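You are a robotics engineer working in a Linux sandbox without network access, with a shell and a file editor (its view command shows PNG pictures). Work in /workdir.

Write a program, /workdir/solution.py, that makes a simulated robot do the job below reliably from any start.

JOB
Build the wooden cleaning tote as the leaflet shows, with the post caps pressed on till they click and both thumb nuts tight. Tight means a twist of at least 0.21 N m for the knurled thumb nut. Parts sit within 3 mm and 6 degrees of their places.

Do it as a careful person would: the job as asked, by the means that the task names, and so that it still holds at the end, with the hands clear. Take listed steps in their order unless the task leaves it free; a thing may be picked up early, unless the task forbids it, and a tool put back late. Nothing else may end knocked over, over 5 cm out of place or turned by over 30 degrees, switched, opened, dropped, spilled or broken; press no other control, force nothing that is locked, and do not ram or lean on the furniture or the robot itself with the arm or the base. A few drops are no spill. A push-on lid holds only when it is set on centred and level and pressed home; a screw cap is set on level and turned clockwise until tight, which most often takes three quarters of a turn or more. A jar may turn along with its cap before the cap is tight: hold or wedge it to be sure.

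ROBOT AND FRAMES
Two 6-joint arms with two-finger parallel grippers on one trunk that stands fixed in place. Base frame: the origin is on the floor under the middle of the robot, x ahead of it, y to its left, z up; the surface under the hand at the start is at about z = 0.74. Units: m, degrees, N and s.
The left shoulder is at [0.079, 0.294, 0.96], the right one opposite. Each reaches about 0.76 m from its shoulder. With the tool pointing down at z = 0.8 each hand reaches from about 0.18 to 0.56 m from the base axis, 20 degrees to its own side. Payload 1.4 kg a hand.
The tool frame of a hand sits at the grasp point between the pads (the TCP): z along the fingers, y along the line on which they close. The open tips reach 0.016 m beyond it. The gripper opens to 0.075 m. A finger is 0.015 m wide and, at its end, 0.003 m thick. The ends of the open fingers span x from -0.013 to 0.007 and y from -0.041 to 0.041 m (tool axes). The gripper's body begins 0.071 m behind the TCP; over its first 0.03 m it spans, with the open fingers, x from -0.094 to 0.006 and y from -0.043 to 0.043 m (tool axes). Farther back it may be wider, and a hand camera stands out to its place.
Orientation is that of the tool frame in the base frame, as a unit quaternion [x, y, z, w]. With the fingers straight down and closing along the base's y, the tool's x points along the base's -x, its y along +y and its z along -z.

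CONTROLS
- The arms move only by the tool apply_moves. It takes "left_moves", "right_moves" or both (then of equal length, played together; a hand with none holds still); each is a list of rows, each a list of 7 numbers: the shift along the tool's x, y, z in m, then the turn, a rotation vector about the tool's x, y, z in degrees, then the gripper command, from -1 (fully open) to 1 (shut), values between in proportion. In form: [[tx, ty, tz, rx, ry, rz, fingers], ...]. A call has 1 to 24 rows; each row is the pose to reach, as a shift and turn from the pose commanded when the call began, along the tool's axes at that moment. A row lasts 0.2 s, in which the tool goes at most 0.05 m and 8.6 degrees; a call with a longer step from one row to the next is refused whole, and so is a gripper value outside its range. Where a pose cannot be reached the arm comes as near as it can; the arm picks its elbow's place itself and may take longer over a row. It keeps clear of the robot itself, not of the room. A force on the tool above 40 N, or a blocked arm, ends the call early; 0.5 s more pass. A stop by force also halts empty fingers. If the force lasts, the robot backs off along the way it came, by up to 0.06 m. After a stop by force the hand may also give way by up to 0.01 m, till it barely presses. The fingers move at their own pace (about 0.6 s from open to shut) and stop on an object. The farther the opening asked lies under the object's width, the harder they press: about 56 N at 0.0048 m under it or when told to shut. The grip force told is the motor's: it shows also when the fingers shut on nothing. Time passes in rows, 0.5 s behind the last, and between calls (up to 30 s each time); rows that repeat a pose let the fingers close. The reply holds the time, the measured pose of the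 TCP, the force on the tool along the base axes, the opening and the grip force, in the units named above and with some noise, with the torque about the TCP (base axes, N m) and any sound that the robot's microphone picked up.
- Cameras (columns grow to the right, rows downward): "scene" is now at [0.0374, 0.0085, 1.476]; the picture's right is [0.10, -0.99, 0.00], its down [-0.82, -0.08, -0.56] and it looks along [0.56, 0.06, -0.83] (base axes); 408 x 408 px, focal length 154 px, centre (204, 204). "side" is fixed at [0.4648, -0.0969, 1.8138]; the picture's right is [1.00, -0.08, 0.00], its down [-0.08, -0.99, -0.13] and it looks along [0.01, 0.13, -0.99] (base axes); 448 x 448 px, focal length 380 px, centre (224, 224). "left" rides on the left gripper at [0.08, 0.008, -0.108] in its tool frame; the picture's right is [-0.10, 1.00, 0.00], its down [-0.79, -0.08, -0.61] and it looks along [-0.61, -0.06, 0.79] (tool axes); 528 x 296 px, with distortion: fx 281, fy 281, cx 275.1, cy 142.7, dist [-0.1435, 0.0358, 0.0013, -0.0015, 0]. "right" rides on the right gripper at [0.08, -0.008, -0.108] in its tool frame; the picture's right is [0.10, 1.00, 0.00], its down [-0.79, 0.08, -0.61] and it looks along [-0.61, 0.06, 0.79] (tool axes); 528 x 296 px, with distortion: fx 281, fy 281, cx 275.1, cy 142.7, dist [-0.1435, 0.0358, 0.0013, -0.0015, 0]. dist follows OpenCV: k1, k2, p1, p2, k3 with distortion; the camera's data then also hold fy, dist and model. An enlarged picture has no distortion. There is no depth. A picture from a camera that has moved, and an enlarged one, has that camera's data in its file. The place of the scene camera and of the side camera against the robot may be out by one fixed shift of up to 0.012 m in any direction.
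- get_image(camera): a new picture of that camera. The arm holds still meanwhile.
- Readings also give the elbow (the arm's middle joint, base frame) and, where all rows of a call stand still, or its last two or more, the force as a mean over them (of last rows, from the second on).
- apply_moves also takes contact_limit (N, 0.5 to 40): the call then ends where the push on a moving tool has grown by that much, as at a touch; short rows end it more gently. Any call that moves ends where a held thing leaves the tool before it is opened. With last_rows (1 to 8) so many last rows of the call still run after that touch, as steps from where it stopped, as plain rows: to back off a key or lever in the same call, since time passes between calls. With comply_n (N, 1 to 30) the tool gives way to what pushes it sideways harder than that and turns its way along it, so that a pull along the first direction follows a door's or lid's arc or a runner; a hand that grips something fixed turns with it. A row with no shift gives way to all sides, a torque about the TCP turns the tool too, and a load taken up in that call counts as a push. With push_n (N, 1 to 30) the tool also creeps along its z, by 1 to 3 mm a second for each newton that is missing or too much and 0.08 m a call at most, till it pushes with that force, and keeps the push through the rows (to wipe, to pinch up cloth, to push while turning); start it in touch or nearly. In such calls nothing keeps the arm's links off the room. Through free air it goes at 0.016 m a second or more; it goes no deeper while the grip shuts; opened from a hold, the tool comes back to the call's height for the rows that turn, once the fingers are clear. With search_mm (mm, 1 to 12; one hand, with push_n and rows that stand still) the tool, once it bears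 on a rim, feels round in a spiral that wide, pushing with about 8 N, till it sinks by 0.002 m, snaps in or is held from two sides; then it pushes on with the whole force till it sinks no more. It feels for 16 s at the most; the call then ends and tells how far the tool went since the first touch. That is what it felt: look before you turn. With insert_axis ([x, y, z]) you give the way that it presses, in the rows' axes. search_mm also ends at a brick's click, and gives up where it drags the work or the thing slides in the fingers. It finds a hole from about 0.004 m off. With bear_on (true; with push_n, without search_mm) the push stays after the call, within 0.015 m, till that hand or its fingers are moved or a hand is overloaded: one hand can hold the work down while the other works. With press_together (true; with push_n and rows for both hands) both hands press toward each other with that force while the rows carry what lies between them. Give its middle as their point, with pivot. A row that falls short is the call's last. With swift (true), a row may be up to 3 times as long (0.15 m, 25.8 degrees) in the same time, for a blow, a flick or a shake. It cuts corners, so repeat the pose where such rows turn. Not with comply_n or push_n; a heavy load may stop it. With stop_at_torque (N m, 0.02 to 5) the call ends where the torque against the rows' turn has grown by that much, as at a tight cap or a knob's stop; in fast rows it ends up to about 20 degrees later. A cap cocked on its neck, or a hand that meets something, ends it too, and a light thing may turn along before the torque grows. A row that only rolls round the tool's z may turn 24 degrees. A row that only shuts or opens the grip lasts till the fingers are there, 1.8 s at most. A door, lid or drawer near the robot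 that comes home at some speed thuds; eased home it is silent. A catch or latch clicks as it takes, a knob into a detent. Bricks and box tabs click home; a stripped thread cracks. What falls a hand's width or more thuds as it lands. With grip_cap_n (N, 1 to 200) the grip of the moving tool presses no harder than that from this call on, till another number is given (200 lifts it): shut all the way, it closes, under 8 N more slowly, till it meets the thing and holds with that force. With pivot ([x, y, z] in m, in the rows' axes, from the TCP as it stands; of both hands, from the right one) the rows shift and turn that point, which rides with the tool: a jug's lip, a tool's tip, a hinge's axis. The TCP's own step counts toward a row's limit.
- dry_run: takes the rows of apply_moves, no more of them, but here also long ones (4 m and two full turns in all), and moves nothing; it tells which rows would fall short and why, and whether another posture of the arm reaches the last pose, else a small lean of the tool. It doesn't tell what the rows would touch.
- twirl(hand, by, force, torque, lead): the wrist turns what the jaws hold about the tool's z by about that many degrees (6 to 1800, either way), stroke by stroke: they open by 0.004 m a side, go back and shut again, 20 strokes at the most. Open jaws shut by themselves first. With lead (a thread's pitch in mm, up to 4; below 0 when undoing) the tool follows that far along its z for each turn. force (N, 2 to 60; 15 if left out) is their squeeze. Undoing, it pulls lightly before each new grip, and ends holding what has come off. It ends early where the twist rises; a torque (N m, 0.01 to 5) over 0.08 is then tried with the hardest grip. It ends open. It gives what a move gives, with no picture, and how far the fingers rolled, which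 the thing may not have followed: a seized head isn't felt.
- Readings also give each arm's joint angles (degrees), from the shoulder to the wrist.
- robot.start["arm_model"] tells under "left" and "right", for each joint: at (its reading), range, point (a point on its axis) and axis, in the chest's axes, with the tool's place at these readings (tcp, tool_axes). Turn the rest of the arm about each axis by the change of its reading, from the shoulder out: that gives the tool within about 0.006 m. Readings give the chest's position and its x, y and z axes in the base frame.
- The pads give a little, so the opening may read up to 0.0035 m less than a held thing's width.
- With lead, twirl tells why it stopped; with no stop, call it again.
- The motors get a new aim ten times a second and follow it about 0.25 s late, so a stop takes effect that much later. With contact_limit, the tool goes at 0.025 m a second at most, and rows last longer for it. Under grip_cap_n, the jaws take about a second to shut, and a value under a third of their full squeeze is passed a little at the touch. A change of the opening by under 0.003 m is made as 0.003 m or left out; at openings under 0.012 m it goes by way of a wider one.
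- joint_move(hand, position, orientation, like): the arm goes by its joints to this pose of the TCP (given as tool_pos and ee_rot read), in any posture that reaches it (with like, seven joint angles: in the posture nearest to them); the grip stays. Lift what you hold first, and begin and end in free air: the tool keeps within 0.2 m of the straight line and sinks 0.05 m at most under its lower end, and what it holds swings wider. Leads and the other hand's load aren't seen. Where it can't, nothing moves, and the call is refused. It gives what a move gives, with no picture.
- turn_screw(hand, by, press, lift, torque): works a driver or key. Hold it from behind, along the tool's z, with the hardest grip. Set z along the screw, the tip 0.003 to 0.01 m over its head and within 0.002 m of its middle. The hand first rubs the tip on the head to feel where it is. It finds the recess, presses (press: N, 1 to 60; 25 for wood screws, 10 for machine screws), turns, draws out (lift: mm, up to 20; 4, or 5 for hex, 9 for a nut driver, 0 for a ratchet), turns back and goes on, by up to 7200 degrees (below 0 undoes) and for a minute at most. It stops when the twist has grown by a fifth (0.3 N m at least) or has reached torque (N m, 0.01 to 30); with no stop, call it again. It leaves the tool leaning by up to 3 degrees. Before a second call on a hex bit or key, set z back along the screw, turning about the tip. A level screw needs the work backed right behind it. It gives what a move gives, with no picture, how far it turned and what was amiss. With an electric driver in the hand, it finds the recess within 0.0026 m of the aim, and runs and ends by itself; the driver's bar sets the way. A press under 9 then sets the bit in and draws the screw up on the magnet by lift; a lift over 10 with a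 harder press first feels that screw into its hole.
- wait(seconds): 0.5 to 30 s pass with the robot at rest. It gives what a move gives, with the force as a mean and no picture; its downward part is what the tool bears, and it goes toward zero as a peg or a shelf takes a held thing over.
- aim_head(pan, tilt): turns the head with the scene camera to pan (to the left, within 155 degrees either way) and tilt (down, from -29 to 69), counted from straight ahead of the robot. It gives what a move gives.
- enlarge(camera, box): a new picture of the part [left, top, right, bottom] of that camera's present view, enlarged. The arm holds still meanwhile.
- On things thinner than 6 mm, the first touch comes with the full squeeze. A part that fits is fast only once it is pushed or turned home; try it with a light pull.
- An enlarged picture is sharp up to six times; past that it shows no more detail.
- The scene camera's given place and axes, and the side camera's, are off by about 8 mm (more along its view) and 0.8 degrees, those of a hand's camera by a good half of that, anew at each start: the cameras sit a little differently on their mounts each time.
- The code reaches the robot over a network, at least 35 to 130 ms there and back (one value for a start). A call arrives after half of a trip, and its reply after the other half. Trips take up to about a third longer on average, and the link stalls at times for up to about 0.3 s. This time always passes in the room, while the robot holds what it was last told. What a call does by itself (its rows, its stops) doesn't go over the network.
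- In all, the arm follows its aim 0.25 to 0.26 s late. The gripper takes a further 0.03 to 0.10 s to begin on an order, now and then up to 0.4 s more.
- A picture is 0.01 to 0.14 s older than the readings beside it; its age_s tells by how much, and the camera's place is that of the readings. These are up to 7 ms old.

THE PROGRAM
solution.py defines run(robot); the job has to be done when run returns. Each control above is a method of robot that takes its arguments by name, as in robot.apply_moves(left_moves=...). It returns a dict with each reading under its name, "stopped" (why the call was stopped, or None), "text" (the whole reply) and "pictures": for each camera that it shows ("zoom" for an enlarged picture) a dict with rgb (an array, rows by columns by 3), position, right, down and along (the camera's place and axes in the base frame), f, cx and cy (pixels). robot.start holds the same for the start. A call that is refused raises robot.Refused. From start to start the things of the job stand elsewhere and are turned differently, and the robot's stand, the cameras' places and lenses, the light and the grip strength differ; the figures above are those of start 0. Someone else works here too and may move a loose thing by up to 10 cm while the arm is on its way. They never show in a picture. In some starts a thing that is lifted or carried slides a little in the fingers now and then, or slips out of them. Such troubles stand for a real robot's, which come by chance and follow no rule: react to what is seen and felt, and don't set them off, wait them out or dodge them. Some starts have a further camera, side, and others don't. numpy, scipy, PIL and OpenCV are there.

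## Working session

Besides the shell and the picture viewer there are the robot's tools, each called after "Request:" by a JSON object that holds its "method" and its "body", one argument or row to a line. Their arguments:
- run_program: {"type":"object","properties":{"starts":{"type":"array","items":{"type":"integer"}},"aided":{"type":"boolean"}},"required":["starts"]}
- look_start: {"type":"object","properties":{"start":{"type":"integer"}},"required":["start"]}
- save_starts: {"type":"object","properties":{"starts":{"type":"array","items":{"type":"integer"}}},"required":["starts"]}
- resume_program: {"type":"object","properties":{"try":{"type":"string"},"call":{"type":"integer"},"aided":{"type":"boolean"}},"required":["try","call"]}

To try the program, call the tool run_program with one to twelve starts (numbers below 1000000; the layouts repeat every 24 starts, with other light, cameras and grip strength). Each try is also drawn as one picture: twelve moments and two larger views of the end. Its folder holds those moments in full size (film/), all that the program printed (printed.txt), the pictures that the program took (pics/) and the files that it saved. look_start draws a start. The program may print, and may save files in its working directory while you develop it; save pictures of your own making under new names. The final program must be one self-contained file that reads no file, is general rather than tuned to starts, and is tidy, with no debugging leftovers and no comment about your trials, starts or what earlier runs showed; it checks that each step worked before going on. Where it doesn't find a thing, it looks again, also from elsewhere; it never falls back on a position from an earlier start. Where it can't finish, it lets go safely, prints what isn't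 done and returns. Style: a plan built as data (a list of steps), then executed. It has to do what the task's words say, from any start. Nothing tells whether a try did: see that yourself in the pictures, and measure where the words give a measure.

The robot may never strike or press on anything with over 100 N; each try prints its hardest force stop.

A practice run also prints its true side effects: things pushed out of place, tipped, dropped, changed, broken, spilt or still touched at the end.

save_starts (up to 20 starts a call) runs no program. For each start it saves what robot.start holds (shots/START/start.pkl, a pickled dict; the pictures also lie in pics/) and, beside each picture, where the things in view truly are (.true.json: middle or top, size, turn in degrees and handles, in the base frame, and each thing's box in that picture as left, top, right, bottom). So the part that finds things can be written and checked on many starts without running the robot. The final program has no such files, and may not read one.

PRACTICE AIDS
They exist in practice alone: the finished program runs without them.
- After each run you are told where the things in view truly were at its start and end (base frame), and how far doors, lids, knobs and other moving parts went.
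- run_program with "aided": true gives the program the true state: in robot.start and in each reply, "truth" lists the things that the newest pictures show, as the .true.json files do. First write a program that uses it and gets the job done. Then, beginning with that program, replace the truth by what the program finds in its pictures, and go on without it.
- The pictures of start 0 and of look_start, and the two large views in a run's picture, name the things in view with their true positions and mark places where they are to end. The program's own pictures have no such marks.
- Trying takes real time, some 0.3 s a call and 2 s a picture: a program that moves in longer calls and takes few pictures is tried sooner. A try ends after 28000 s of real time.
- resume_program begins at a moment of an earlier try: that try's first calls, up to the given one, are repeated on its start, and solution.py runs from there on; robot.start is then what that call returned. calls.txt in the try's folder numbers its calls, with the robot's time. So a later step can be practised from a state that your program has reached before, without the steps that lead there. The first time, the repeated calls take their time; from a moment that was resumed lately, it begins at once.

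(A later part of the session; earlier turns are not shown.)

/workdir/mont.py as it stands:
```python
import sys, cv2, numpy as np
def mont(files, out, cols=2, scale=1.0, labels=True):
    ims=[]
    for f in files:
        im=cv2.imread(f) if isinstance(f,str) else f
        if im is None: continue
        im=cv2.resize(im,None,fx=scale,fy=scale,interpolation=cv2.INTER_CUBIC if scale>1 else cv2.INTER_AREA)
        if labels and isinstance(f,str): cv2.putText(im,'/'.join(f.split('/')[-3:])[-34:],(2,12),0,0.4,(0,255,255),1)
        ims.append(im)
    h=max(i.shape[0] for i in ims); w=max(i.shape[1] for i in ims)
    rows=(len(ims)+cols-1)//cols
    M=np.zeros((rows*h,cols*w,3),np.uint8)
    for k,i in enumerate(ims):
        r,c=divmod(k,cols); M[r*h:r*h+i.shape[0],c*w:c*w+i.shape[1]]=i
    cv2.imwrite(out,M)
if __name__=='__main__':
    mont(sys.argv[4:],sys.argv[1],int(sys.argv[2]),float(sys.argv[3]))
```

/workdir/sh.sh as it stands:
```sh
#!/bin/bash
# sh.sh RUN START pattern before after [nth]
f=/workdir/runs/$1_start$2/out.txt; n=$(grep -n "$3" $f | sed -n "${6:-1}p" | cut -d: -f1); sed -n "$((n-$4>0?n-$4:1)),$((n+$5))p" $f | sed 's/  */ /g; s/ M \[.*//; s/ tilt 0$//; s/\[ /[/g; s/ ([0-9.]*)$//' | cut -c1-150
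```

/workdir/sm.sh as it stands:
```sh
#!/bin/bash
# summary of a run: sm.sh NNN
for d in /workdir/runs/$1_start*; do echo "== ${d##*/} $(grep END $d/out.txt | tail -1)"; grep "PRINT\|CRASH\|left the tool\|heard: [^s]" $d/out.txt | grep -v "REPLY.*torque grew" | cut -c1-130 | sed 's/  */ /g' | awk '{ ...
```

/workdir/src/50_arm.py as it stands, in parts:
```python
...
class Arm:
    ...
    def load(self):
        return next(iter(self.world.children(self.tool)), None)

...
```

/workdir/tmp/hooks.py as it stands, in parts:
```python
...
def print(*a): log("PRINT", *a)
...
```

```bash
cd /workdir && ./sm.sh 015 16; ls runs/015_start7 | head -20; ls runs/015_start7/film | head -20
```

```text
== 015_start0 [1130 1717] END real 1511 cpu 139
[ 97 183] PRINT set the base within reach: something holds the hand back
[ 173 282] PRINT put in the corner post 2: something holds the hand back
[ 604 881] PRINT put in the post cap 2: something holds the hand back
[ 721 1044] PRINT put in the post cap 4: something holds the hand back
[ 822 1201] PRINT screw on the thumb nut 1: something holds the hand back
[ 972 1493] PRINT screw on the thumb nut 2: no nut can be brought to its place
[ 996 1528] PRINT screw on the thumb nut 2: something holds the hand back
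[1030 1574] PRINT screw on the thumb nut 2: no nut can be brought to its place
[1130 1717] PRINT Not done: screw on the thumb nut 2; put the rack back; take the hands clear
== 015_start1 [ 408  575] END real 543 cpu 72
[ 120 194] PRINT set the base within reach: something holds the hand back
[ 235 336] PRINT put in the corner post 3: something holds the hand back
[ 321 467] PRINT put in the corner post 4: something holds the hand back
[ 362 517] PRINT put in the yellow divider: the panel cannot be made out
[ 408 575] PRINT Not done: put in the yellow divider; put in the white side panel 1; put in the white side panel 2; put in the wh
== 015_start10 [ 359  486] END real 482 cpu 68
[ 252 352] PRINT put in the corner post 4: something holds the hand back
[ 312 426] PRINT put in the yellow divider: the panel cannot be made out
[ 337 456] PRINT put in the yellow divider: something holds the hand back
[ 341 460] PRINT put in the yellow divider: the panel cannot be made out
[ 359 486] PRINT Not done: put in the yellow divider; put in the white side panel 1; put in the white side panel 2; put in the wh
== 015_start2 [ 693  998] END real 928 cpu 100
[ 85 140] PRINT put in the corner post 1: something holds the hand back
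[ 312 455] PRINT put in the white side panel 1: the panel does not go in
[ 448 645] PRINT put in the white side panel 2: the base is not where it was
[ 452 648] PRINT put in the white side panel 2: the rack cannot be made out
[ 489 706] PRINT put in the white side panel 2: the base is not where it was
[ 519 744] PRINT put in the white side panel 2: the panel cannot be made out in the fingers
[ 525 759] PRINT put in the white side panel 2: something holds the hand back
[ 558 801] PRINT put in the white side panel 2: the panel cannot be made out in the fingers
[ 571 818] PRINT put in the white side panel 2: something holds the hand back
[ 600 856] PRINT put in the white side panel 2: the base is not where it was
[ 636 915] PRINT put in the white side panel 2: the rack cannot be made out
[ 639 919] PRINT put in the white side panel 2: the base is not where it was
[ 669 960] PRINT put in the white side panel 2: the panel cannot be made out in the fingers
[ 693 998] PRINT Not done: put in the white side panel 2; put in the white side panel 3; put in the white side panel 4; put in th
== 015_start4 [ 364  528] END real 534 cpu 114
[ 230 332] PRINT put in the corner post 3: something has been moved
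[ 364 528] PRINT Not done: put in the corner post 3; put in the corner post 4; put in the yellow divider; put in the white side p
== 015_start6 [ 562  821] END real 725 cpu 89
[ 102 171] PRINT put in the corner post 1: something holds the hand back
[ 167 253] PRINT put in the corner post 3: something holds the hand back
[ 505 739] PRINT put in the post cap 1: something holds the hand back
[ 562 821] PRINT Not done: put in the post cap 1; put in the post cap 2; put in the post cap 3; put in the post cap 4; put in the
== 015_start7 [ 765 1254] END real 1108 cpu 105
[ 121 214] PRINT set the base within reach: something has been moved
[ 270 414] PRINT put in the corner post 3: something holds the hand back
[ 436 663] PRINT put in the white side panel 1: something holds the hand back
[ 458 709] PRINT put in the white side panel 1: the panel does not go in
[ 465 720] PRINT put in the white side panel 1: something holds the hand back
[ 492 770] PRINT put in the white side panel 1: the panel does not go in
[ 737 1204] PRINT let go: the panel does not go in
[ 765 1254] PRINT Not done: put in the white side panel 1; put in the white side panel 2; put in the white side panel 3; put in th
== 015_start8 [1124 1732] END real 1677 cpu 150
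[ 106 174] PRINT put in the corner post 1: something holds the hand back
[ 150 238] PRINT put in the corner post 2: something holds the hand back
[ 340 513] PRINT put in the white side panel 1: the panel cannot be made out in the fingers
[ 382 571] PRINT put in the white side panel 2: something holds the hand back
[ 829 1191] PRINT put in the handle bar: something holds the hand back
[1124 1732] PRINT The tote is built.
calls.txt
film
film.png
k0176.pkl
k0177.pkl
k0179.pkl
k0181.pkl
k0188.pkl
k0189.pkl
k0191.pkl
k0193.pkl
k0195.pkl
k0197.pkl
k0200.pkl
k0202.pkl
k0204.pkl
k0206.pkl
k0208.pkl
k0210.pkl
k0212.pkl
00_0s.png
01_73s.png
02_114s.png
03_144s.png
04_205s.png
05_298s.png
06_413s.png
07_571s.png
08_785s.png
09_918s.png
10_1076s.png
11_1254s.png
```

```bash
cd /workdir && ./sh.sh 015 7 "STEP put in the white side panel 1" 0 95
```

```text
[415 630] STEP put in the white side panel 1 real 583 cpu 75
[415 630] carry 0.2 left
[417 638] swing l p[496. 381. 861.] q[15. 41. 76. 60. 1. -90.]
[418 638] see#185 rack True s0.54 e1022 su2 tier1/3 None d [-1. -3. -1.4 -0.4 0.2 1.1] 
[418 638] see#186 bar True s0.92 e162 su3 tier0/1 brown d [-1.8 1.7 -0.1 0.1 0.2 0.3] err [-14.3 11. 0.1]
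[419 638] see#187 panel True s0.55 e228 su48 tier0/1 white d [0. 1.4 0.9 2.1 -0.1 -1. ] err [-13.2 23.3 1.7]
[420 640] settle True [-0. -1. -1.9]
[422 643] settle True [-0.5 0.3 0.9]
[423 644] grip 3.6
[424 644] see#188 panel True s0.66 e202 su19 tier0/2 white d [2. -1.5 2.1 -2.8 -1.5 -0. ] err [-14.4 25.2 3.9] tilt 2
[426 647] see#189 panel True s0.65 e195 su1 tier0/2 white d [-0.1 0. 0.4 -0.1 -0. 0.1] err [-15.5 24.8 4.4] tilt 2
[428 656] .35 [14.7 5.2 102.5 14.7 6.1 103.1] lag [-4.1 1.7 -3. ] F [4.4 -2.5 -0.6]
[428 656] swing l p[408. 53. 922.] q[-42. 41. 62. 73. -2. 49.]
[429 656] see#190 base True s0.74 e722 su3 tier0/1 wood d [0.5 1.8 1.2 0.4 0.2 -0.4] err [-5.8 7.2 2.4]
[430 656] see#191 panel True s0.54 e119 su28 tier0/2 white d [-0.3 -0.6 0.2 -0.1 0.2 0.1] err [-6.1 -6.8 3.5] tilt 4
[430 656] see#192 base True s0.74 e808 su1 tier0/1 wood d [-0.5 -0.3 -0. -0. 0.1 -0. ] err [-5.9 7.3 2.4]
[431 658] .3 [12.3 4. 88.4 12.3 3.7 88.3] lag [-3.4 -1.3 2.7] F [-0.8 2.6 -0.9]
[432 659] .1 [12.8 3.2 88.9 12.8 2.9 88.8] lag [-5.2 -1.9 4.2] F [3.1 -1.9 0.4]
[433 660] .1 [12.8 0.8 90.3 12.8 0.5 89.9] lag [-5.1 -2.3 4.6] F [-4. 6.4 -3. ]
[434 660] .1 [14.4 -0.8 91.3 14.4 -0.6 91.3] lag [-4.1 -1.5 4.1] F [5.5 -5.2 0.6]
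[434 660] settle True [-0.9 -0.6 0.3 -0.6 -0.6 0.3]
[435 662] .4 [11.6 -3.7 86.1 11.6 -4. 88. ] lag [4.6 10.3 -3.9] F [1.9 -4.8 1.5]
[436 663] .1 [13. -9.4 86.7 12.9 -10.2 88.4] lag [5. 1.5 -0.3] F [-5.5 6. -2.9]
[436 663] PRINT put in the white side panel 1: something holds the hand back
[437 664] recover missing []
[438 670] .24 [-0.5 -1.3 96.2 -0.5 -0.9 95.7] lag [1.7 -0.1 -0.7] F [-8.2 -0.3 -1.6]
[438 670] swing l p[427. 369. 907.] q[2. 22. 94. 58. -1. 77.]
[439 670] see#193 panel True s0.65 e174 su2 tier0/2 white d [0.1 0.1 -0.2 -0.1 -0.1 -0.1] err [-9. -6.1 4.2] tilt 4
[439 670] see#194 rack True s0.60 e1467 su7 tier0/3 None d [-3. -0.3 -0.7 -0.6 0.1 0.2] 
[440 673] .10 [-0.7 -0.5 62.2 -0.7 -0.5 62.4] lag [0.4 -0.7 -2.5] F [1.4 -0.9 1.8]
[440 673] settle True [-0.7 0.6 2.2 -0.7 0.6 2.4]
[441 676] .9 [-0.3 -0.4 31.2 -0.3 -0.4 31.3] lag [0.2 -0.4 0.6] F [-4.5 -0.2 0.5]
[441 676] settle True [-0.4 0.2 -0.8 -0.5 0.2 -0.7]
[442 676] see#195 panel True s0.69 e195 su4 tier0/2 white d [-0.1 0.3 0.2 -0. -0.1 0. ] err [-8.3 -8.7 4.3] tilt 3
[442 676] see#196 rack True s0.56 e1430 su3 tier0/3 None d [1. 0.3 -0.5 -0.1 0. 0.1] 
[443 677] .1 [-0.4 0.3 26. -0.4 -0.2 26.4] lag [0.1 -0.8 0.3] F [-0.2 -0.4 1.1]
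[444 678] .1 [-0.2 0. 24.3 -0.2 0.4 24.5] lag [0.2 -0.8 0.4] F [1.3 0.8 1. ]
[444 678] settle True [-0. 0.2 0.3 0.3 0.3 0.5]
[445 679] .4 [-0.3 0.2 23.6 -0.3 0.6 23.4] lag [0.1 -0.6 -6.7] F [1.4 0.1 5.5]
[446 683] .16 [-0.3 0.8 23.6 -0.3 1. 23.2] lag [-0.2 -0.5 -7.5] F [-3.7 0.5 4.9]
[447 687] .16 [-0.7 1.8 24.3 -0.7 1.4 23.5] lag [-0.6 -0.7 -8.1] F [3.4 -0.4 5. ]
[448 691] .16 [-2.1 1.8 24.3 -2.1 2.1 23.2] lag [-0.9 -2.1 -7.5] F [-6. 0.1 4.2]
[448 691] lower panel False 23.8
[449 692] .3 [-0.5 -1.3 27.1 -0.6 -1.5 26. ] lag [1.2 0.1 3. ] F [2. 0.9 -2.4]
[450 692] see#197 panel True s0.69 e197 su1 tier0/2 white d [-0.1 0.1 0.3 0. -0.1 0. ] err [-8.9 -7.5 4.7] tilt 3
[450 692] see#198 rack True s0.58 e1551 su0 tier0/3 None d [0.3 -0.1 0.2 -0.1 0. 0.1] 
[451 693] .1 [-1.3 0.1 25. -1.3 0.1 24.7] lag [1.3 -1. 2.8] F [-6.1 -0.2 0.6]
[452 694] .1 [0.9 -0.3 24.3 0.9 -0.3 24.2] lag [1.2 0.4 2.7] F [-3.8 0.2 2.6]
[453 695] .1 [0.3 0. 24.7 0.3 0. 25. ] lag [1.1 0.2 2. ] F [-1.6 -0.1 -1.2]
[453 695] settle True [0.1 -0.3 0.7 0.1 -0.3 1. ]
[454 696] .4 [0.1 0.4 23.6 0.1 0.4 23.8] lag [1. -0. -5.] F [-1.3 0.1 3.5]
[455 700] .16 [1.4 0.3 23.1 1.4 0.3 23.9] lag [1.1 0.9 -5.9] F [0.6 0.3 5.2]
[456 704] .16 [0.4 1.1 23.2 0.4 1.3 23.8] lag [0.4 -0.2 -6.1] F [1.3 -0.2 4.3]
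[457 708] .16 [1.1 1.5 22.9 1.1 1.5 23.8] lag [0.4 0.4 -6. ] F [-3.1 1. 4.5]
[457 708] lower panel False 23.3
[458 709] .3 [0.6 -0.7 26.2 0.6 -0.7 26.8] lag [1.9 0.6 4.5] F [0.5 -0.6 -0.9]
[458 709] PRINT put in the white side panel 1: the panel does not go in
[459 711] recover missing []
[460 716] .19 [13.2 4.4 106.1 13.2 4.2 105.7] lag [-2.9 0.3 -6.2] F [-6.3 5.1 -1.9]
[460 716] swing l p[406. 53. 925.] q[-43. 41. 61. 74. -3. 49.]
[461 716] see#199 base True s0.77 e740 su1 tier0/1 wood d [-0.7 1.4 0.5 0.2 -0.1 0.2] err [-5.8 7.6 2.5]
[462 716] see#200 panel True s0.57 e137 su9 tier0/2 white d [-0.1 -0.3 -0.2 -0.1 0. 0. ] err [-5.6 -6.5 3.5] tilt 5
[462 716] see#201 base True s0.77 e835 su0 tier0/1 wood d [0.1 0.3 -0. -0. -0. -0. ] err [-5.6 7.6 2.5]
[463 718] .3 [13.4 1. 88.3 13.4 1. 88. ] lag [-0.5 -0.2 2.9] F [0.9 -0.4 -0.8]
[463 718] settle True [0.9 0.4 -2.7 1. 0.4 -3. ]
[464 719] .3 [12.8 5.6 84. 12.7 4.4 87. ] lag [-3. 10.9 -2.7] F [2.8 -4.9 0.7]
[465 720] .1 [15.3 6.2 83.5 15.2 5.1 87.1] lag [-0.4 2.1 0.2] F [-3.5 3.2 -2.9]
[465 720] PRINT put in the white side panel 1: something holds the hand back
[466 722] recover missing []
[467 726] .19 [-0.2 -2.5 96.2 -0.2 -2.4 96.9] lag [1.8 0.3 -1.3] F [-7.5 -1.2 -1.9]
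[467 726] swing l p[429. 369. 907.] q[3. 24. 92. 60. -1. 77.]
[468 726] see#202 panel True s0.68 e194 su6 tier1/2 white d [-1.8 0.3 -10.5 0.1 1. -0.1] err [-10. -4.4 -1.7] tilt 3
[468 726] see#203 rack True s0.60 e1430 su1 tier0/3 None d [-2.8 -0.5 -0.6 -0.2 0.2 -0.1] 
[469 729] .8 [-0.9 -0.3 63.3 -0.9 -0. 62.7] lag [0.3 -0.2 -3.2] F [-0.4 -0.3 0.1]
[470 730] .1 [-0.8 0.3 60.3 -0.8 0.7 60.4] lag [0.1 -1. -2.7] F [1.3 -1.3 1.4]
[470 730] settle True [0. 0.8 0.3 0.5 1. 0.3]
[471 732] .8 [-0.8 -0.6 32.5 -0.8 -0.9 32.2] lag [0.4 -0.4 -0.4] F [-0.5 -0.3 0.4]
[471 732] settle True [-0.8 0.6 0.5 -1.1 0.5 0.2]
[472 732] see#204 panel True s0.70 e213 su4 tier0/2 white d [-0.4 0.2 1.9 0.1 -0.2 0.1] err [-8.6 -5.9 -0.3] tilt 3
[472 732] see#205 rack True s0.58 e1544 su2 tier0/3 None d [1.4 0.4 -0.5 0. -0. -0. ] 
[473 734] .1 [-0.6 1.2 26. -0.6 0.9 26.2] lag [-0.2 -0.8 0.1] F [0.7 -0.1 1.2]
[474 734] .1 [0.1 -0.2 24. 0.1 -0.5 24. ] lag [0.2 -0.4 0.6] F [-4.4 0.3 0.8]
[474 734] settle True [-0.2 -0.2 0. -0.5 -0.3 0. ]
[475 736] .4 [-0.3 0.8 20. -0.3 0.5 20. ] lag [-0.5 -1.1 -3.4] F [0.9 0.6 2.7]
[476 737] .4 [-0.7 0.9 19.6 -0.7 0.7 19.6] lag [-0.5 -1.5 -7.1] F [1.2 -0.2 4.8]
[477 741] .16 [-2.2 0.8 19.8 -2.2 0.6 18.7] lag [0. -1.9 -7.1] F [-2. 0.2 4. ]
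[478 745] .16 [-2.8 1.4 19.7 -2.8 1.5 18.4] lag [-0.4 -2.4 -7.2] F [-0.6 -0.7 3.6]
[479 749] .16 [-2.4 5.4 19.7 -2.4 5. 18.4] lag [-3.4 -2.9 -7.5] F [-1.4 0.6 4.9]
[479 749] lower panel False 19.0
[480 750] .4 [-3. -1.5 24.2 -3. -1.8 22.8] lag [1.6 -2. 6.2] F [-3.1 0.3 -1.4]
[481 750] see#206 panel True s0.71 e216 su1 tier0/2 white d [-0.3 0.1 1.2 0. -0.1 0. ] err [-10.1 -4.7 1.6] tilt 2
[481 750] see#207 rack True s0.57 e1485 su0 tier0/3 None d [0.3 -0.5 0.5 -0. -0.1 0.1] 
[482 752] .1 [2.2 -1.1 24.5 2.2 -1.2 24.5] lag [1.3 0.9 5.8] F [-7. 0.7 -0.4]
[483 752] .1 [0.4 0.4 24.2 0.4 0.6 24.5] lag [0.9 0.4 5.5] F [1.6 0.1 -0.4]
[484 753] .1 [0.5 0.3 24.2 0.5 0.5 24.5] lag [0.7 0.5 5.2] F [1.5 -1.3 -0.2]
[485 754] .1 [0.3 -1.3 24.2 0.3 -1.2 24.3] lag [1.8 0.9 5. ] F [-2. -0.5 -0.1]
```

```bash
cd /workdir && python3 mont.py tmp/m.jpg 2 0.9 runs/015_start7/o0185.jpg runs/015_start7/o0187.jpg runs/015_start7/o0189.jpg runs/015_start7/o0191.jpg runs/015_start7/o0195.jpg runs/015_start7/o0196.jpg
```

```text
(no output)
```

View /workdir/tmp/m.jpg

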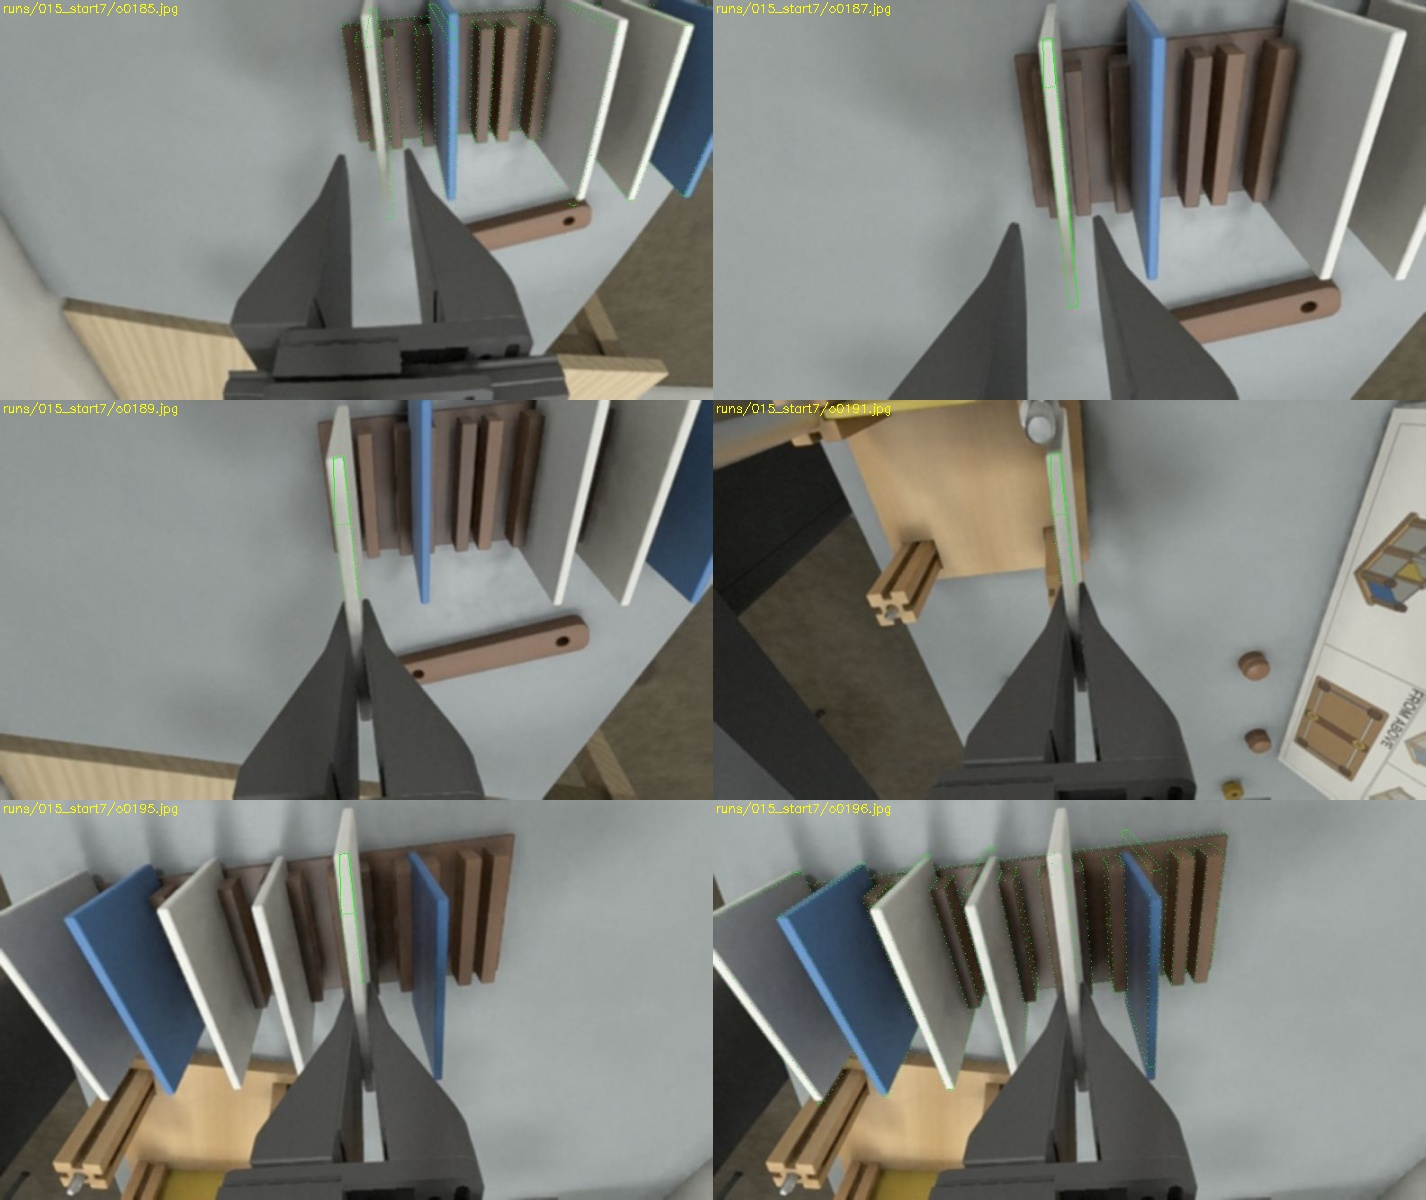

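```bash
cd /workdir && ./sh.sh 015 2 "STEP put in the white side panel 1" 0 48
```

```text
[270 390] STEP put in the white side panel 1 real 406 cpu 55
[270 390] carry 2.4 left
[271 393] swing l p[440. 222. 859.] q[-3. 28. 97. 55. 32. 87.]
[272 393] see#118 rack True s0.77 e1541 su3 tier0/1 None d [-1.6 -1.8 -1.6 -0.4 0.2 0.3] 
[272 393] see#119 base True s0.70 e787 su6 tier0/3 wood d [-1.2 1.3 -1.1 0.2 0.1 -0.1] err [4.7 -2.8 1.7]
[273 393] see#120 panel True s0.72 e201 su2 tier0/1 white d [-0.1 -0.1 0.1 0.3 -0. -0. ] err [9.9 -4.9 -0.6]
[274 394] settle True [-0.9 -0.5 1.2]
[276 398] settle True [-0.5 -1. -0.2]
[277 399] grip 3.5
[278 399] see#121 panel True s0.61 e99 su10 tier0/2 white d [-4.5 0.1 -1.7 -0.2 0.3 -0. ] err [9.9 -0.8 -2.2]
[280 402] see#122 panel True s0.55 e118 su3 tier0/2 white d [0.2 0.2 -0.3 0.1 0.1 -0.1] err [9.1 -1.7 -2.1] tilt 1
[281 408] .24 [13.8 -0.9 106.2 13.8 -1.7 106.7] lag [2.1 0.2 -6.8] F [-7.2 6.5 -2.3]
[281 408] swing l p[381. -92. 929.] q[-45. 41. 62. 57. 23. 42.]
[282 408] see#123 base True s0.84 e564 su2 tier0/1 None d [2.3 1.4 1.3 0.2 -0.5 0.1] err [4.7 -2.6 1.8]
[283 408] see#124 panel True s0.53 e39 su2 tier0/2 white d [0.2 -0. -0.1 0. -0.5 0. ] err [3.1 0.5 -2.7]
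[283 408] see#125 base True s0.85 e590 su1 tier0/1 None d [0.2 -0.2 0.2 -0. -0.1 0. ] err [4.6 -2.6 1.8]
[284 409] .3 [14.3 -0.2 94.2 14.3 -0.1 94.3] lag [0.6 0.4 -3. ] F [3.5 -4.3 1.7]
[285 410] .1 [13.1 -0.7 89.4 13.1 -0.4 88.8] lag [0.8 0.1 -0.3] F [-0.4 -0.7 1. ]
[285 410] settle True [-0.7 0.6 -1.6 -0.4 0.6 -2.2]
[286 411] .3 [5.6 2.9 82.4 5.6 2.6 83.9] lag [-2.5 4.2 0.2] F [4.7 -4.8 1.5]
[287 412] .1 [1.2 0.4 80.1 1.2 0.6 80.6] lag [-2.5 4. 3. ] F [-2.8 1.4 -0.5]
[288 413] .1 [-3.2 -2. 79.7 -3.2 -2.1 78.3] lag [-0.6 1.5 6.2] F [-6.8 4.9 -2.6]
[289 414] .1 [-1.8 -0.4 84.1 -1.8 -0.1 83.7] lag [-1. 0.6 4.4] F [4.3 -4.1 0.2]
[290 414] .1 [-2.2 0.2 82.7 -2.2 0.5 82.4] lag [-1.5 -1.1 5.1] F [2.8 -3. 0. ]
[290 414] settle False [0.3 2.2 -0.3 0.6 2.2 -0.6]
[291 414] see panel None
[291 414] see#127 base True s0.85 e807 su1 tier0/1 wood d [1.5 0.3 0.9 0.1 -0.2 0. ] err [4.6 -2.6 1.8]
[292 416] .1 [-1.7 1. 80.4 -1.7 1. 80.1] lag [-2. -1.8 4.6] F [8.7 -7.4 1.8]
[293 416] .1 [-1.8 1. 79.8 -1.8 1.1 79.7] lag [-2.9 -3.1 4.2] F [-7. 6.5 -2.4]
[294 417] .1 [-0.4 -0.1 80.1 -0.4 -0.2 80. ] lag [-2.4 -2.9 3.3] F [-3.3 3.3 -0.5]
[294 417] settle True [-0.1 0.4 1.1 -0.2 0.4 1. ]
[295 418] .4 [1.2 1. 74.3 1.2 0.9 74.6] lag [-3.1 -1.8 1.1] F [0.2 0.1 0.9]
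[296 420] .4 [1.6 1.4 72.3 1.6 1.4 72.9] lag [-3.3 -1.6 -2.7] F [1.1 -1.2 3.6]
[297 423] .16 [2.1 2. 71.7 2.1 1.9 72.9] lag [-3.6 -1.6 -4.1] F [1. -0.1 1.7]
[298 427] .16 [5.8 4.8 71.1 5.8 4.6 73.1] lag [-5.9 1.5 -4.2] F [1.9 -1.3 3.8]
[299 431] .16 [6.3 5.2 71.1 6.3 4.9 73.3] lag [-6.1 1.9 -4.5] F [2.9 -2. 1.9]
[299 431] lower panel False 72.1
[300 432] .4 [1.5 0.1 81.6 1.5 -0.1 82. ] lag [-2.4 -1.6 5.7] F [2.4 -1.4 -0.8]
[301 432] see panel None
[301 432] see#129 base True s0.84 e779 su0 tier0/1 wood d [1.6 -0.4 0.4 0.1 -0.1 -0.1] err [4.2 -3.2 1.8]
[302 433] .1 [-0.2 0.7 80.6 -0.2 0.9 80.9] lag [-3.1 -2. 4.6] F [3.4 -3.6 -0.4]
[303 434] .1 [-0.6 -0.8 78.2 -0.6 -0.9 77.9] lag [-2. -2.4 6. ] F [1.9 -1.9 0.5]
[304 435] .1 [-0.5 -0.9 78.1 -0.5 -1.1 77.8] lag [-1.4 -2.6 6.8] F [-2.6 1.3 -0.7]
[305 436] .1 [0.1 0.4 79.4 0.1 0.3 79.6] lag [-1.9 -2.6 6.1] F [2.6 -1. 0.1]
[305 436] settle True [0.4 -0.1 0.4 0.3 -0.1 0.6]
[306 437] .4 [0.7 0.5 78.2 0.7 0.4 78.3] lag [-1.9 -2. -0.6] F [1.3 0.4 2.1]
[307 441] .16 [0.6 0.1 74.4 0.6 0.3 74.6] lag [-1.4 -2.3 2. ] F [-0.1 1.5 -0.7]
[308 442] .4 [0.2 0.8 73.5 0.2 1. 73.7] lag [-2.2 -2.6 -1. ] F [2. -0.6 1.7]
[309 446] .16 [0.2 1.1 72.5 0.2 1. 72.7] lag [-2.3 -2.5 -0.9] F [-1.4 1.3 0.3]
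```

```bash
cd /workdir && ./sh.sh 015 2 "STEP put in the white side panel 2" 14 34; echo ------; ./sh.sh 015 6 "STEP put in the post cap 1" 0 40
```

```text
[424 605] .1 [-0.1 -0.4 77.7 -0.1 0.1 77.4] lag [1.4 2. -3.2] F [0.9 -1.3 1.2]
[424 605] settle False [-0.4 0.1 -1.3 0.1 0.1 -1.6]
[425 606] .4 [-0.5 -0.1 73.2 -0.5 0.6 73. ] lag [1. 1.6 -6.7] F [1.6 -0.3 1.1]
[426 608] .4 [-2.2 -0.4 70.6 -2.2 0.3 70.4] lag [1.3 -0.1 -8.5] F [0.5 0.6 2.4]
[427 611] .16 [-2.5 -0.8 62.4 -2.5 -0. 61.6] lag [2. 0. -2.5] F [-3.2 4.1 -0.6]
[427 611] lower panel True 62.0
[428 613] .4 [-2.8 -0.7 46.9 -2.8 0.1 46. ] lag [1.9 0.1 -4.5] F [0. 0.9 0.1]
[428 613] lower panel True 46.5
[429 613] .1 [-2.7 -0.8 47. -2.8 0. 46.1] lag [1.9 0.1 -4.1] F [1. -0.4 1.2]
[430 614] grip 19.6
[432 620] swing l p[309. -38. 915.] q[-55. 18. 101. 35. -11. -22.]
[433 620] see#168 base True s0.78 e1625 su1 tier0/1 white d [1. 0.4 1.5 0.1 -0.1 0.1] err [3.9 -3.6 2.4]
[433 620] see#169 panel True s0.95 e109 su3 tier0/1 white d [0.5 -0.3 0.2 0.8 0.5 0.9] err [2.1 -4.2 0.2]
[433 620] check_seat panel [0.4 -0.3 0.2] err [2.1 -4.2 0.2] tilt 0
[433 620] STEP put in the white side panel 2 real 610 cpu 67
[433 620] carry 1.4 left
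[434 626] swing l p[408. 216. 859.] q[-5. 22. 106. 53. 2. -95.]
[435 626] see#170 rack True s0.70 e2308 su2 tier0/3 None d [-1.2 -2.7 -1.3 -0.3 0.2 0. ] 
[435 626] see base None
[436 626] see#172 panel True s0.82 e403 su2 tier0/1 white d [0.2 -0.4 -0.3 -0. 0.2 0.1] err [8.9 -4.4 -0.8]
[437 627] settle True [-1.1 -0.6 3.6]
[441 632] settle True [-0.2 -0.6 -0.8]
[442 633] grip 3.5
[443 633] see#173 panel True s0.81 e261 su4 tier0/2 white d [-2. 0.2 0.9 -0.1 -1.5 0. ] err [8.2 -6.3 -0.2]
[445 636] see#174 panel True s0.68 e217 su2 tier0/2 white d [-0.3 0.1 1. 0. -0.2 0.1] err [7.3 -5.7 0.6]
[447 645] .34 [28.8 60.7 123.6 28. 66.7 134.3] lag [-48.8 9.7 -24. ] F [13. -7.5 7.8]
[447 645] swing l p[321. -99. 946.] q[-61. 51. 39. 81. -8. 26.]
[448 645] see#175 base False s0.10 e-313 su19 tier0/3 wood d [8.1 7.9 4.1 0.8 -1.4 1. ] err far
[448 645] PRINT put in the white side panel 2: the base is not where it was
[449 646] recover missing []
[451 648] .26 [310.7 -78.1 134.9 309.2 -73.4 150.4] lag [84. 293.4 -45.9] F [6.6 -1.8 2.5]
[451 648] swing l p[313. -78. 949.] q[-59. 42. 55. 74. -3. 28.]
[452 648] see#176 panel True s0.65 e178 su7 tier0/2 white d [0. -0.3 0.2 0.1 -0.1 0. ] err [-0.9 -0.6 2.5] tilt 13
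[452 648] see rack None
[452 648] PRINT put in the white side panel 2: the rack cannot be made out
[453 650] recover missing []
[454 654] .18 [7.5 -34.1 82.2 7.5 -36.5 82.9] lag [28.6 6.9 11.7] F [4.3 -1.1 -0.3]
[454 654] swing l p[379. 213. 891.] q[-21. 24. 96. 68. 3. 71.]
[455 654] see#178 panel True s0.76 e239 su4 tier0/2 white d [-0.2 0.3 0.8 0. -0.1 0.1] err [8.8 -1.3 2.7] tilt 6
[455 654] see#179 rack True s0.74 e1656 su1 tier0/1 None d [-2. -0.8 0.1 -0. 0.1 0.1] 
[456 657] .10 [0.6 0.1 61.9 0.6 -0.4 62. ] lag [0.2 0.8 -1.9] F [0.8 -0.6 0.5]
[456 657] settle True [0. -0.6 1.9 -0.4 -0.6 2. ]
[457 659] .8 [0.7 2.2 33.2 0.7 2.1 33.5] lag [-1.7 0.5 -1.2] F [-0.9 -0.2 1.1]
[458 660] .1 [0.3 0.1 30.9 0.3 0.4 30.9] lag [-1.8 0.7 0.2] F [-4.8 1.1 0.4]
[458 660] settle True [0.1 -0.3 -1.1 0.4 -0.3 -1.1]
[459 660] see#180 panel True s0.67 e187 su2 tier0/2 white d [-0.2 0.1 0.8 0. 0. 0. ] err [8.6 -3.2 2.9] tilt 2
[459 660] see#181 rack True s0.67 e1923 su1 tier0/3 None d [0.3 -0.6 -0.4 -0.1 0.2 -0.1] 
[460 662] .1 [-0.7 0.7 26.8 -0.7 1.1 26.8] lag [-2.3 0.2 -0.6] F [0.2 -0.2 0.8]
[461 662] .1 [-0.7 -0.4 24.2 -0.7 -0.5 24. ] lag [-2. -0.2 -0. ] F [-0.5 0.3 0.1]
------
[500 726] STEP put in the post cap 1 real 673 cpu 81
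[500 726] carry 0.0 right
[501 732] swing l p[80. 515. 974.] q[86. -2. 109. 73. 2. 1.]
[502 737] swing r p[421. -208. 810.] q[12. 38. 93. 47. -0. 28.]
[503 737] see#211 cap True s0.67 e121 su7 tier0/3 brown d [-0.4 -1.2 -3.2 -0.2 0. -0. ] err [-8.1 -1. 0. ]
[503 737] see#212 bar True s0.75 e142 su1 tier1/2 brown d [1.6 -0.9 -0.4 0.2 0.1 1.4] err [-8.8 -2.1 -0.6]
[504 737] see#213 cap True s0.69 e269 su1 tier0/1 brown d [-0.1 -0.1 0.2 -0.1 -0. 0. ] err [-8.2 -1. 0.1]
[505 739] PRINT put in the post cap 1: something holds the hand back
[506 742] recover missing []
[506 742] carry 0.0 right
[507 744] swing r p[424. -208. 813.] q[12. 37. 93. 46. 0. 28.]
[508 744] see#214 cap True s0.72 e137 su7 tier0/3 brown d [0.8 -1.8 -2.3 -0.2 -0. -0.2] err [-8.2 -1.1 -0.1]
[508 744] see#215 bar True s0.73 e125 su2 tier0/1 brown d [0.1 0.1 -0.6 0.2 0.2 -0.1] err [-8.9 -2.1 -0.8]
[509 744] see#216 cap True s0.68 e258 su2 tier0/1 brown d [-0.1 0.2 0.5 0. -0. 0. ] err [-8.3 -1.1 0. ]
[510 746] PRINT put in the post cap 1: something holds the hand back
[511 748] recover missing []
[511 748] carry 0.0 right
[512 751] swing r p[424. -208. 811.] q[12. 38. 93. 46. 0. 28.]
[513 751] see#217 cap True s0.69 e128 su4 tier0/3 brown d [-0. -0.3 -1.9 -0. 0. -0. ] err [-8.3 -1.2 -0.1]
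[513 751] see#218 bar True s0.75 e131 su1 tier0/1 brown d [0.1 -0.1 -0. 0.1 0.1 -0.1] err [-9. -2.2 -0.9]
[514 751] see#219 cap True s0.69 e265 su0 tier0/1 brown d [0. -0. -0.1 -0. 0. -0. ] err [-8.4 -1.2 -0.1]
[515 752] PRINT put in the post cap 1: something holds the hand back
[516 756] recover missing []
[516 756] carry 0.0 right
[517 758] swing r p[425. -209. 811.] q[11. 38. 93. 45. 1. 28.]
[518 758] see#220 cap True s0.71 e137 su3 tier0/3 brown d [-0. 0. -1.7 -0.1 0. 0. ] err [-8.4 -1.2 -0.2]
[518 758] see#221 bar True s0.75 e127 su2 tier0/1 brown d [0.1 -0.2 0.2 0. 0.1 -0. ] err [-9. -2.4 -1. ]
[519 758] see#222 cap True s0.69 e263 su0 tier0/1 brown d [0. -0.1 -0. -0. 0. -0. ] err [-8.4 -1.2 -0.1]
[520 759] PRINT put in the post cap 1: something holds the hand back
[521 762] recover missing []
[521 762] carry 0.0 right
[522 765] swing r p[425. -210. 811.] q[11. 38. 93. 45. 1. 28.]
[523 765] see#223 cap True s0.71 e136 su2 tier0/3 brown d [-0.6 -0.2 -1.6 -0.1 0.1 0. ] err [-8.5 -1.3 -0.2]
[523 765] see#224 bar True s0.75 e126 su1 tier0/1 brown d [0. 0. -0.3 0.1 0.1 -0. ] err [-9.1 -2.5 -1.1]
[524 765] see#225 cap True s0.70 e270 su0 tier0/1 brown d [-0. 0. 0.1 0. -0. 0. ] err [-8.5 -1.3 -0.2]
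[525 766] PRINT put in the post cap 1: something holds the hand back
[526 769] recover missing []
[526 769] carry 0.0 right
[527 771] swing r p[423. -212. 810.] q[11. 37. 94. 45. 1. 28.]
[528 771] see#226 cap True s0.69 e131 su4 tier0/3 brown d [-0.7 1.3 -1.6 0. 0.1 0.2] err [-8.5 -1.3 -0.2]
[528 771] see#227 bar True s0.76 e134 su2 tier0/1 brown d [-0. -0.2 0.4 0. 0. -0. ] err [-9.1 -2.6 -1.2]
```

```bash
cd /workdir && sed -n 444,452p runs/015_start2/calls.txt | cut -c1-200; ls runs/015_start2/film; ls runs/015_start2/pics | tail -3; python3 mont.py tmp/m.jpg 3 0.75 runs/015_start2/o0168.jpg runs/015_start2/o0175.jpg runs/015_start2/o0176.jpg runs/015_start2/o0121.jpg runs/015_start2/o0124.jpg runs/015_start2/o0127.jpg
```

```text
444 636.1 s apply_moves
445 636.2 s enlarge
446 642.1 s apply_moves
447 644.6 s apply_moves
448 644.7 s get_image
449 646.0 s apply_moves
450 647.3 s apply_moves
451 648.2 s apply_moves
452 648.3 s enlarge
00_0s.png
01_71s.png
02_99s.png
03_145s.png
04_181s.png
05_251s.png
06_313s.png
07_437s.png
08_546s.png
09_753s.png
10_881s.png
11_998s.png
741_left.png
742_zoom.json
742_zoom.png
```

View /workdir/tmp/m.jpg

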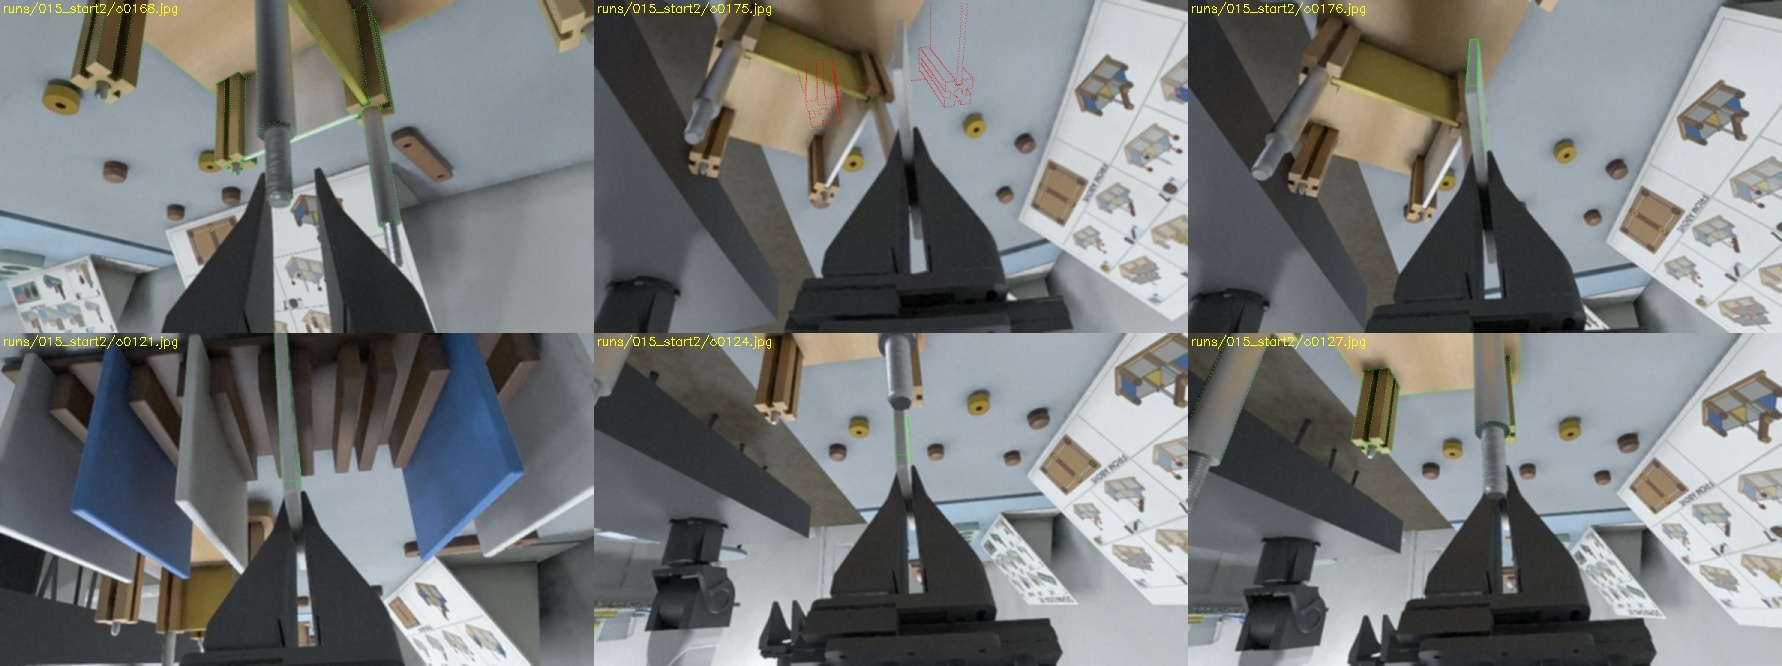

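```bash
cd /workdir && grep -n "best_haul\|find base\|find rack\|find leaflet" runs/015_start2/out.txt | cut -c1-170; python3 - <<'E'
import json,glob
fs=sorted(glob.glob('runs/015_start2/pics/*left.json'))
print(len(fs), json.load(open(fs[3])).keys())
E
ls tmp; ls shots | head -30
```

```text
6:[  11    9]  find base True [400.5 -12.8 740.4] (5.2)
8:[  11    9]  find leaflet True [ 606.4 -291.5  740.6] (1.2)
10:[  11    9]  find rack True [436.4 224.8 740.4] (5.2)
71:[  49  102]  best_haul base 8.8 right [404.4 -12.8] -> [335. -20.] turn 0 blockers [] (0.0)
38 dict_keys(['position', 'right', 'down', 'along', 'f', 'cx', 'cy', 'fy', 'dist', 'model', 'age_s'])
a.png
b.png
capv.py
e1.py
e2.py
e3.py
e4.py
e5.py
ed.py
fing.pkl
fing2.pkl
g1.py
g5.py
g6.py
hooks.py
k1.py
k2.py
m.jpg
m.png
m2.png
o1.txt
o2.txt
p1.py
reads.pkl
sight.pkl
src_v1
stitch.py
t1.py
t2.py
t3.py
t4.py
t5.py
t6.py
t7.py
w0.pkl
w10.pkl
w11.pkl
w2.pkl
w3.pkl
w4.pkl
w5.pkl
w6.pkl
w7.pkl
w8.pkl
w9.pkl
x1.py
x2.py
0
1
10
11
2
3
4
5
6
7
8
9
```

```bash
cd /workdir && cat tmp/p1.py | head -60; ls -la tmp/w*.pkl | head -3; cat runs/015_start2/printed.txt | head -20
```

```text
import glob,pickle,sys,time
exec(''.join(open(f).read() for f in sorted(glob.glob('/workdir/src/[0-6]*.py'))))
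np.set_printoptions(precision=2,suppress=True,linewidth=200)
from mont import mont
def S(kind,x,y,z,yaw=0,c=None): return Seat(kind,kind,c,shift(x*MM,y*MM,z*MM)@turn('z',yaw*DEG))
SEATS=[S('post',x,y,48) for x,y in CORNERS]+[S('panel',0,0,50,90,'yellow')]+[S('panel',x/2,y,50,0,'white') for x,y in CORNERS]+[S('panel',x,0,50,90,'blue') for x in(110,-110)]+[S('cap',x,y,99) for x,y in CORNERS]+[S('bar',0,0,171,90)]+[S('nut',x,y,185.5) for x,y in MIDDLES]
class R: pass
def world(s):
    import os
    f=f'tmp/w{s}.pkl'
    if not os.path.exists(f):
        L=pickle.load(open(f'runs/007_start{s}/log.pkl','rb'));W=World()
        data=stitch([e['pic'] for e in L if e['name'][0]=='t'])
        W.head=Frame(W.belief,W.floor,camera_pose(data),spread((6,6,9),.6));pic=Picture(data,W.head);W.map_table(pic);W.find_lost(pic)
        [W.observe(pic,p) for p in W.all('panel')]
        pickle.dump(W,open(f,'wb'))
    W=pickle.load(open(f,'rb'));r=R();r.start=pickle.load(open(f'shots/{s}/start.pkl','rb'))
    arms=[Arm(r,W,x) for x in SIDES]
    return W,arms,Planner(W,arms)
def draw(W,extra=()):
    im=np.full((450,800,3),255,np.uint8)
    px=lambda p:np.c_[(0.8-p[:,1])*500,(0.9-p[:,0])*500].astype(np.int32)
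    for t in W.things:
        if t.known(): cv2.polylines(im,[cv2.convexHull(px(footprint(t)))],True,{'post':(0,140,200),'cap':(0,0,150),'nut':(0,200,200)}.get(t.kind,(0,0,0)))
    for e in extra: cv2.polylines(im,[cv2.convexHull(px(e.reshape(-1,2)))],True,(255,100,0))
    return im[50:,100:700]
if __name__=='__main__':
  ims=[]
  for s in map(int,sys.argv[1:]):
    W,arms,P=world(s);t0=time.time();ex=[];im0=draw(W)
    def ferry(t,seat=None):
        c,spot=P.ferry(t,seat);W.set_down(t,spot,KINDS[t.kind].rests[0],2,2);print('F%s%s%.1f'%(t.kind,c.arm.side[0],c.cost),end=' ')
    def do(h,f):
        P.reserved.append(outline(f.shape,h.path));print('haul',f.kind,h.arm.side,'%.1f'%h.cost,h.path[-1][:2,3],'%.0f'%(heading(h.path[-1])/DEG),end=' ')
        for b in h.blockers: ferry(b)
        ex.append(P.reserved.pop());W.set_down(f,h.path[-1],f.rest,2,2)
    try:
        P.reserved=[footprint(W.rack)];h,_=P.rack_haul()
        if h: do(h,W.rack)
        h=P.base_haul(SEATS)
        if h: do(h,W.base)
        print('%.1fs'%(time.time()-t0));im1=draw(W,ex)
        for seat in SEATS:
            if not P.loose(seat.kind): continue
            c=P.carry(seat)
            if c is None or c.cost>5:
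                if seat.kind!='panel':
                    ferry(min(P.loose(seat.kind),key=lambda t:P.ferry(t,seat)[0].cost),seat);c=P.carry(seat)
            print('%s%s%.1f/%.0f'%(seat.kind[:3],c.arm.side[0].upper(),c.cost,np.sqrt(tilt_cost(c.hold[None])[0])*30),end=' ')
            c.thing.attach(W.base,seat.T,spread(1,1));c.thing.seat=seat.T
    except Trouble as e: print('TROUBLE',e);im1=draw(W,ex)
    print('== %d %.1fs'%(s,time.time()-t0));ims+=[im0,im1]
  mont(ims,'tmp/m.png',4,.65)
-rw-r--r-- 1 agent agent 977017 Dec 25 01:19 tmp/w0.pkl
-rw-r--r-- 1 agent agent 976993 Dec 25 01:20 tmp/w10.pkl
-rw-r--r-- 1 agent agent 976964 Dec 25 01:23 tmp/w11.pkl
put in the corner post 1: something holds the hand back
put in the white side panel 1: the panel does not go in
put in the white side panel 1: the panel does not go in
put in the white side panel 2: the base is not where it was
put in the white side panel 2: the rack cannot be made out
put in the white side panel 2: the base is not where it was
put in the white side panel 2: the panel cannot be made out in the fingers
put in the white side panel 2: something holds the hand back
put in the white side panel 2: the panel cannot be made out in the fingers
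put in the white side panel 2: something holds the hand back
put in the white side panel 2: the base is not where it was
put in the white side panel 2: the base is not where it was
put in the white side panel 2: the rack cannot be made out
put in the white side panel 2: the base is not where it was
put in the white side panel 2: the panel cannot be made out in the fingers
Not done: put in the white side panel 2; put in the white side panel 3; put in the white side panel 4; put in the blue e
```

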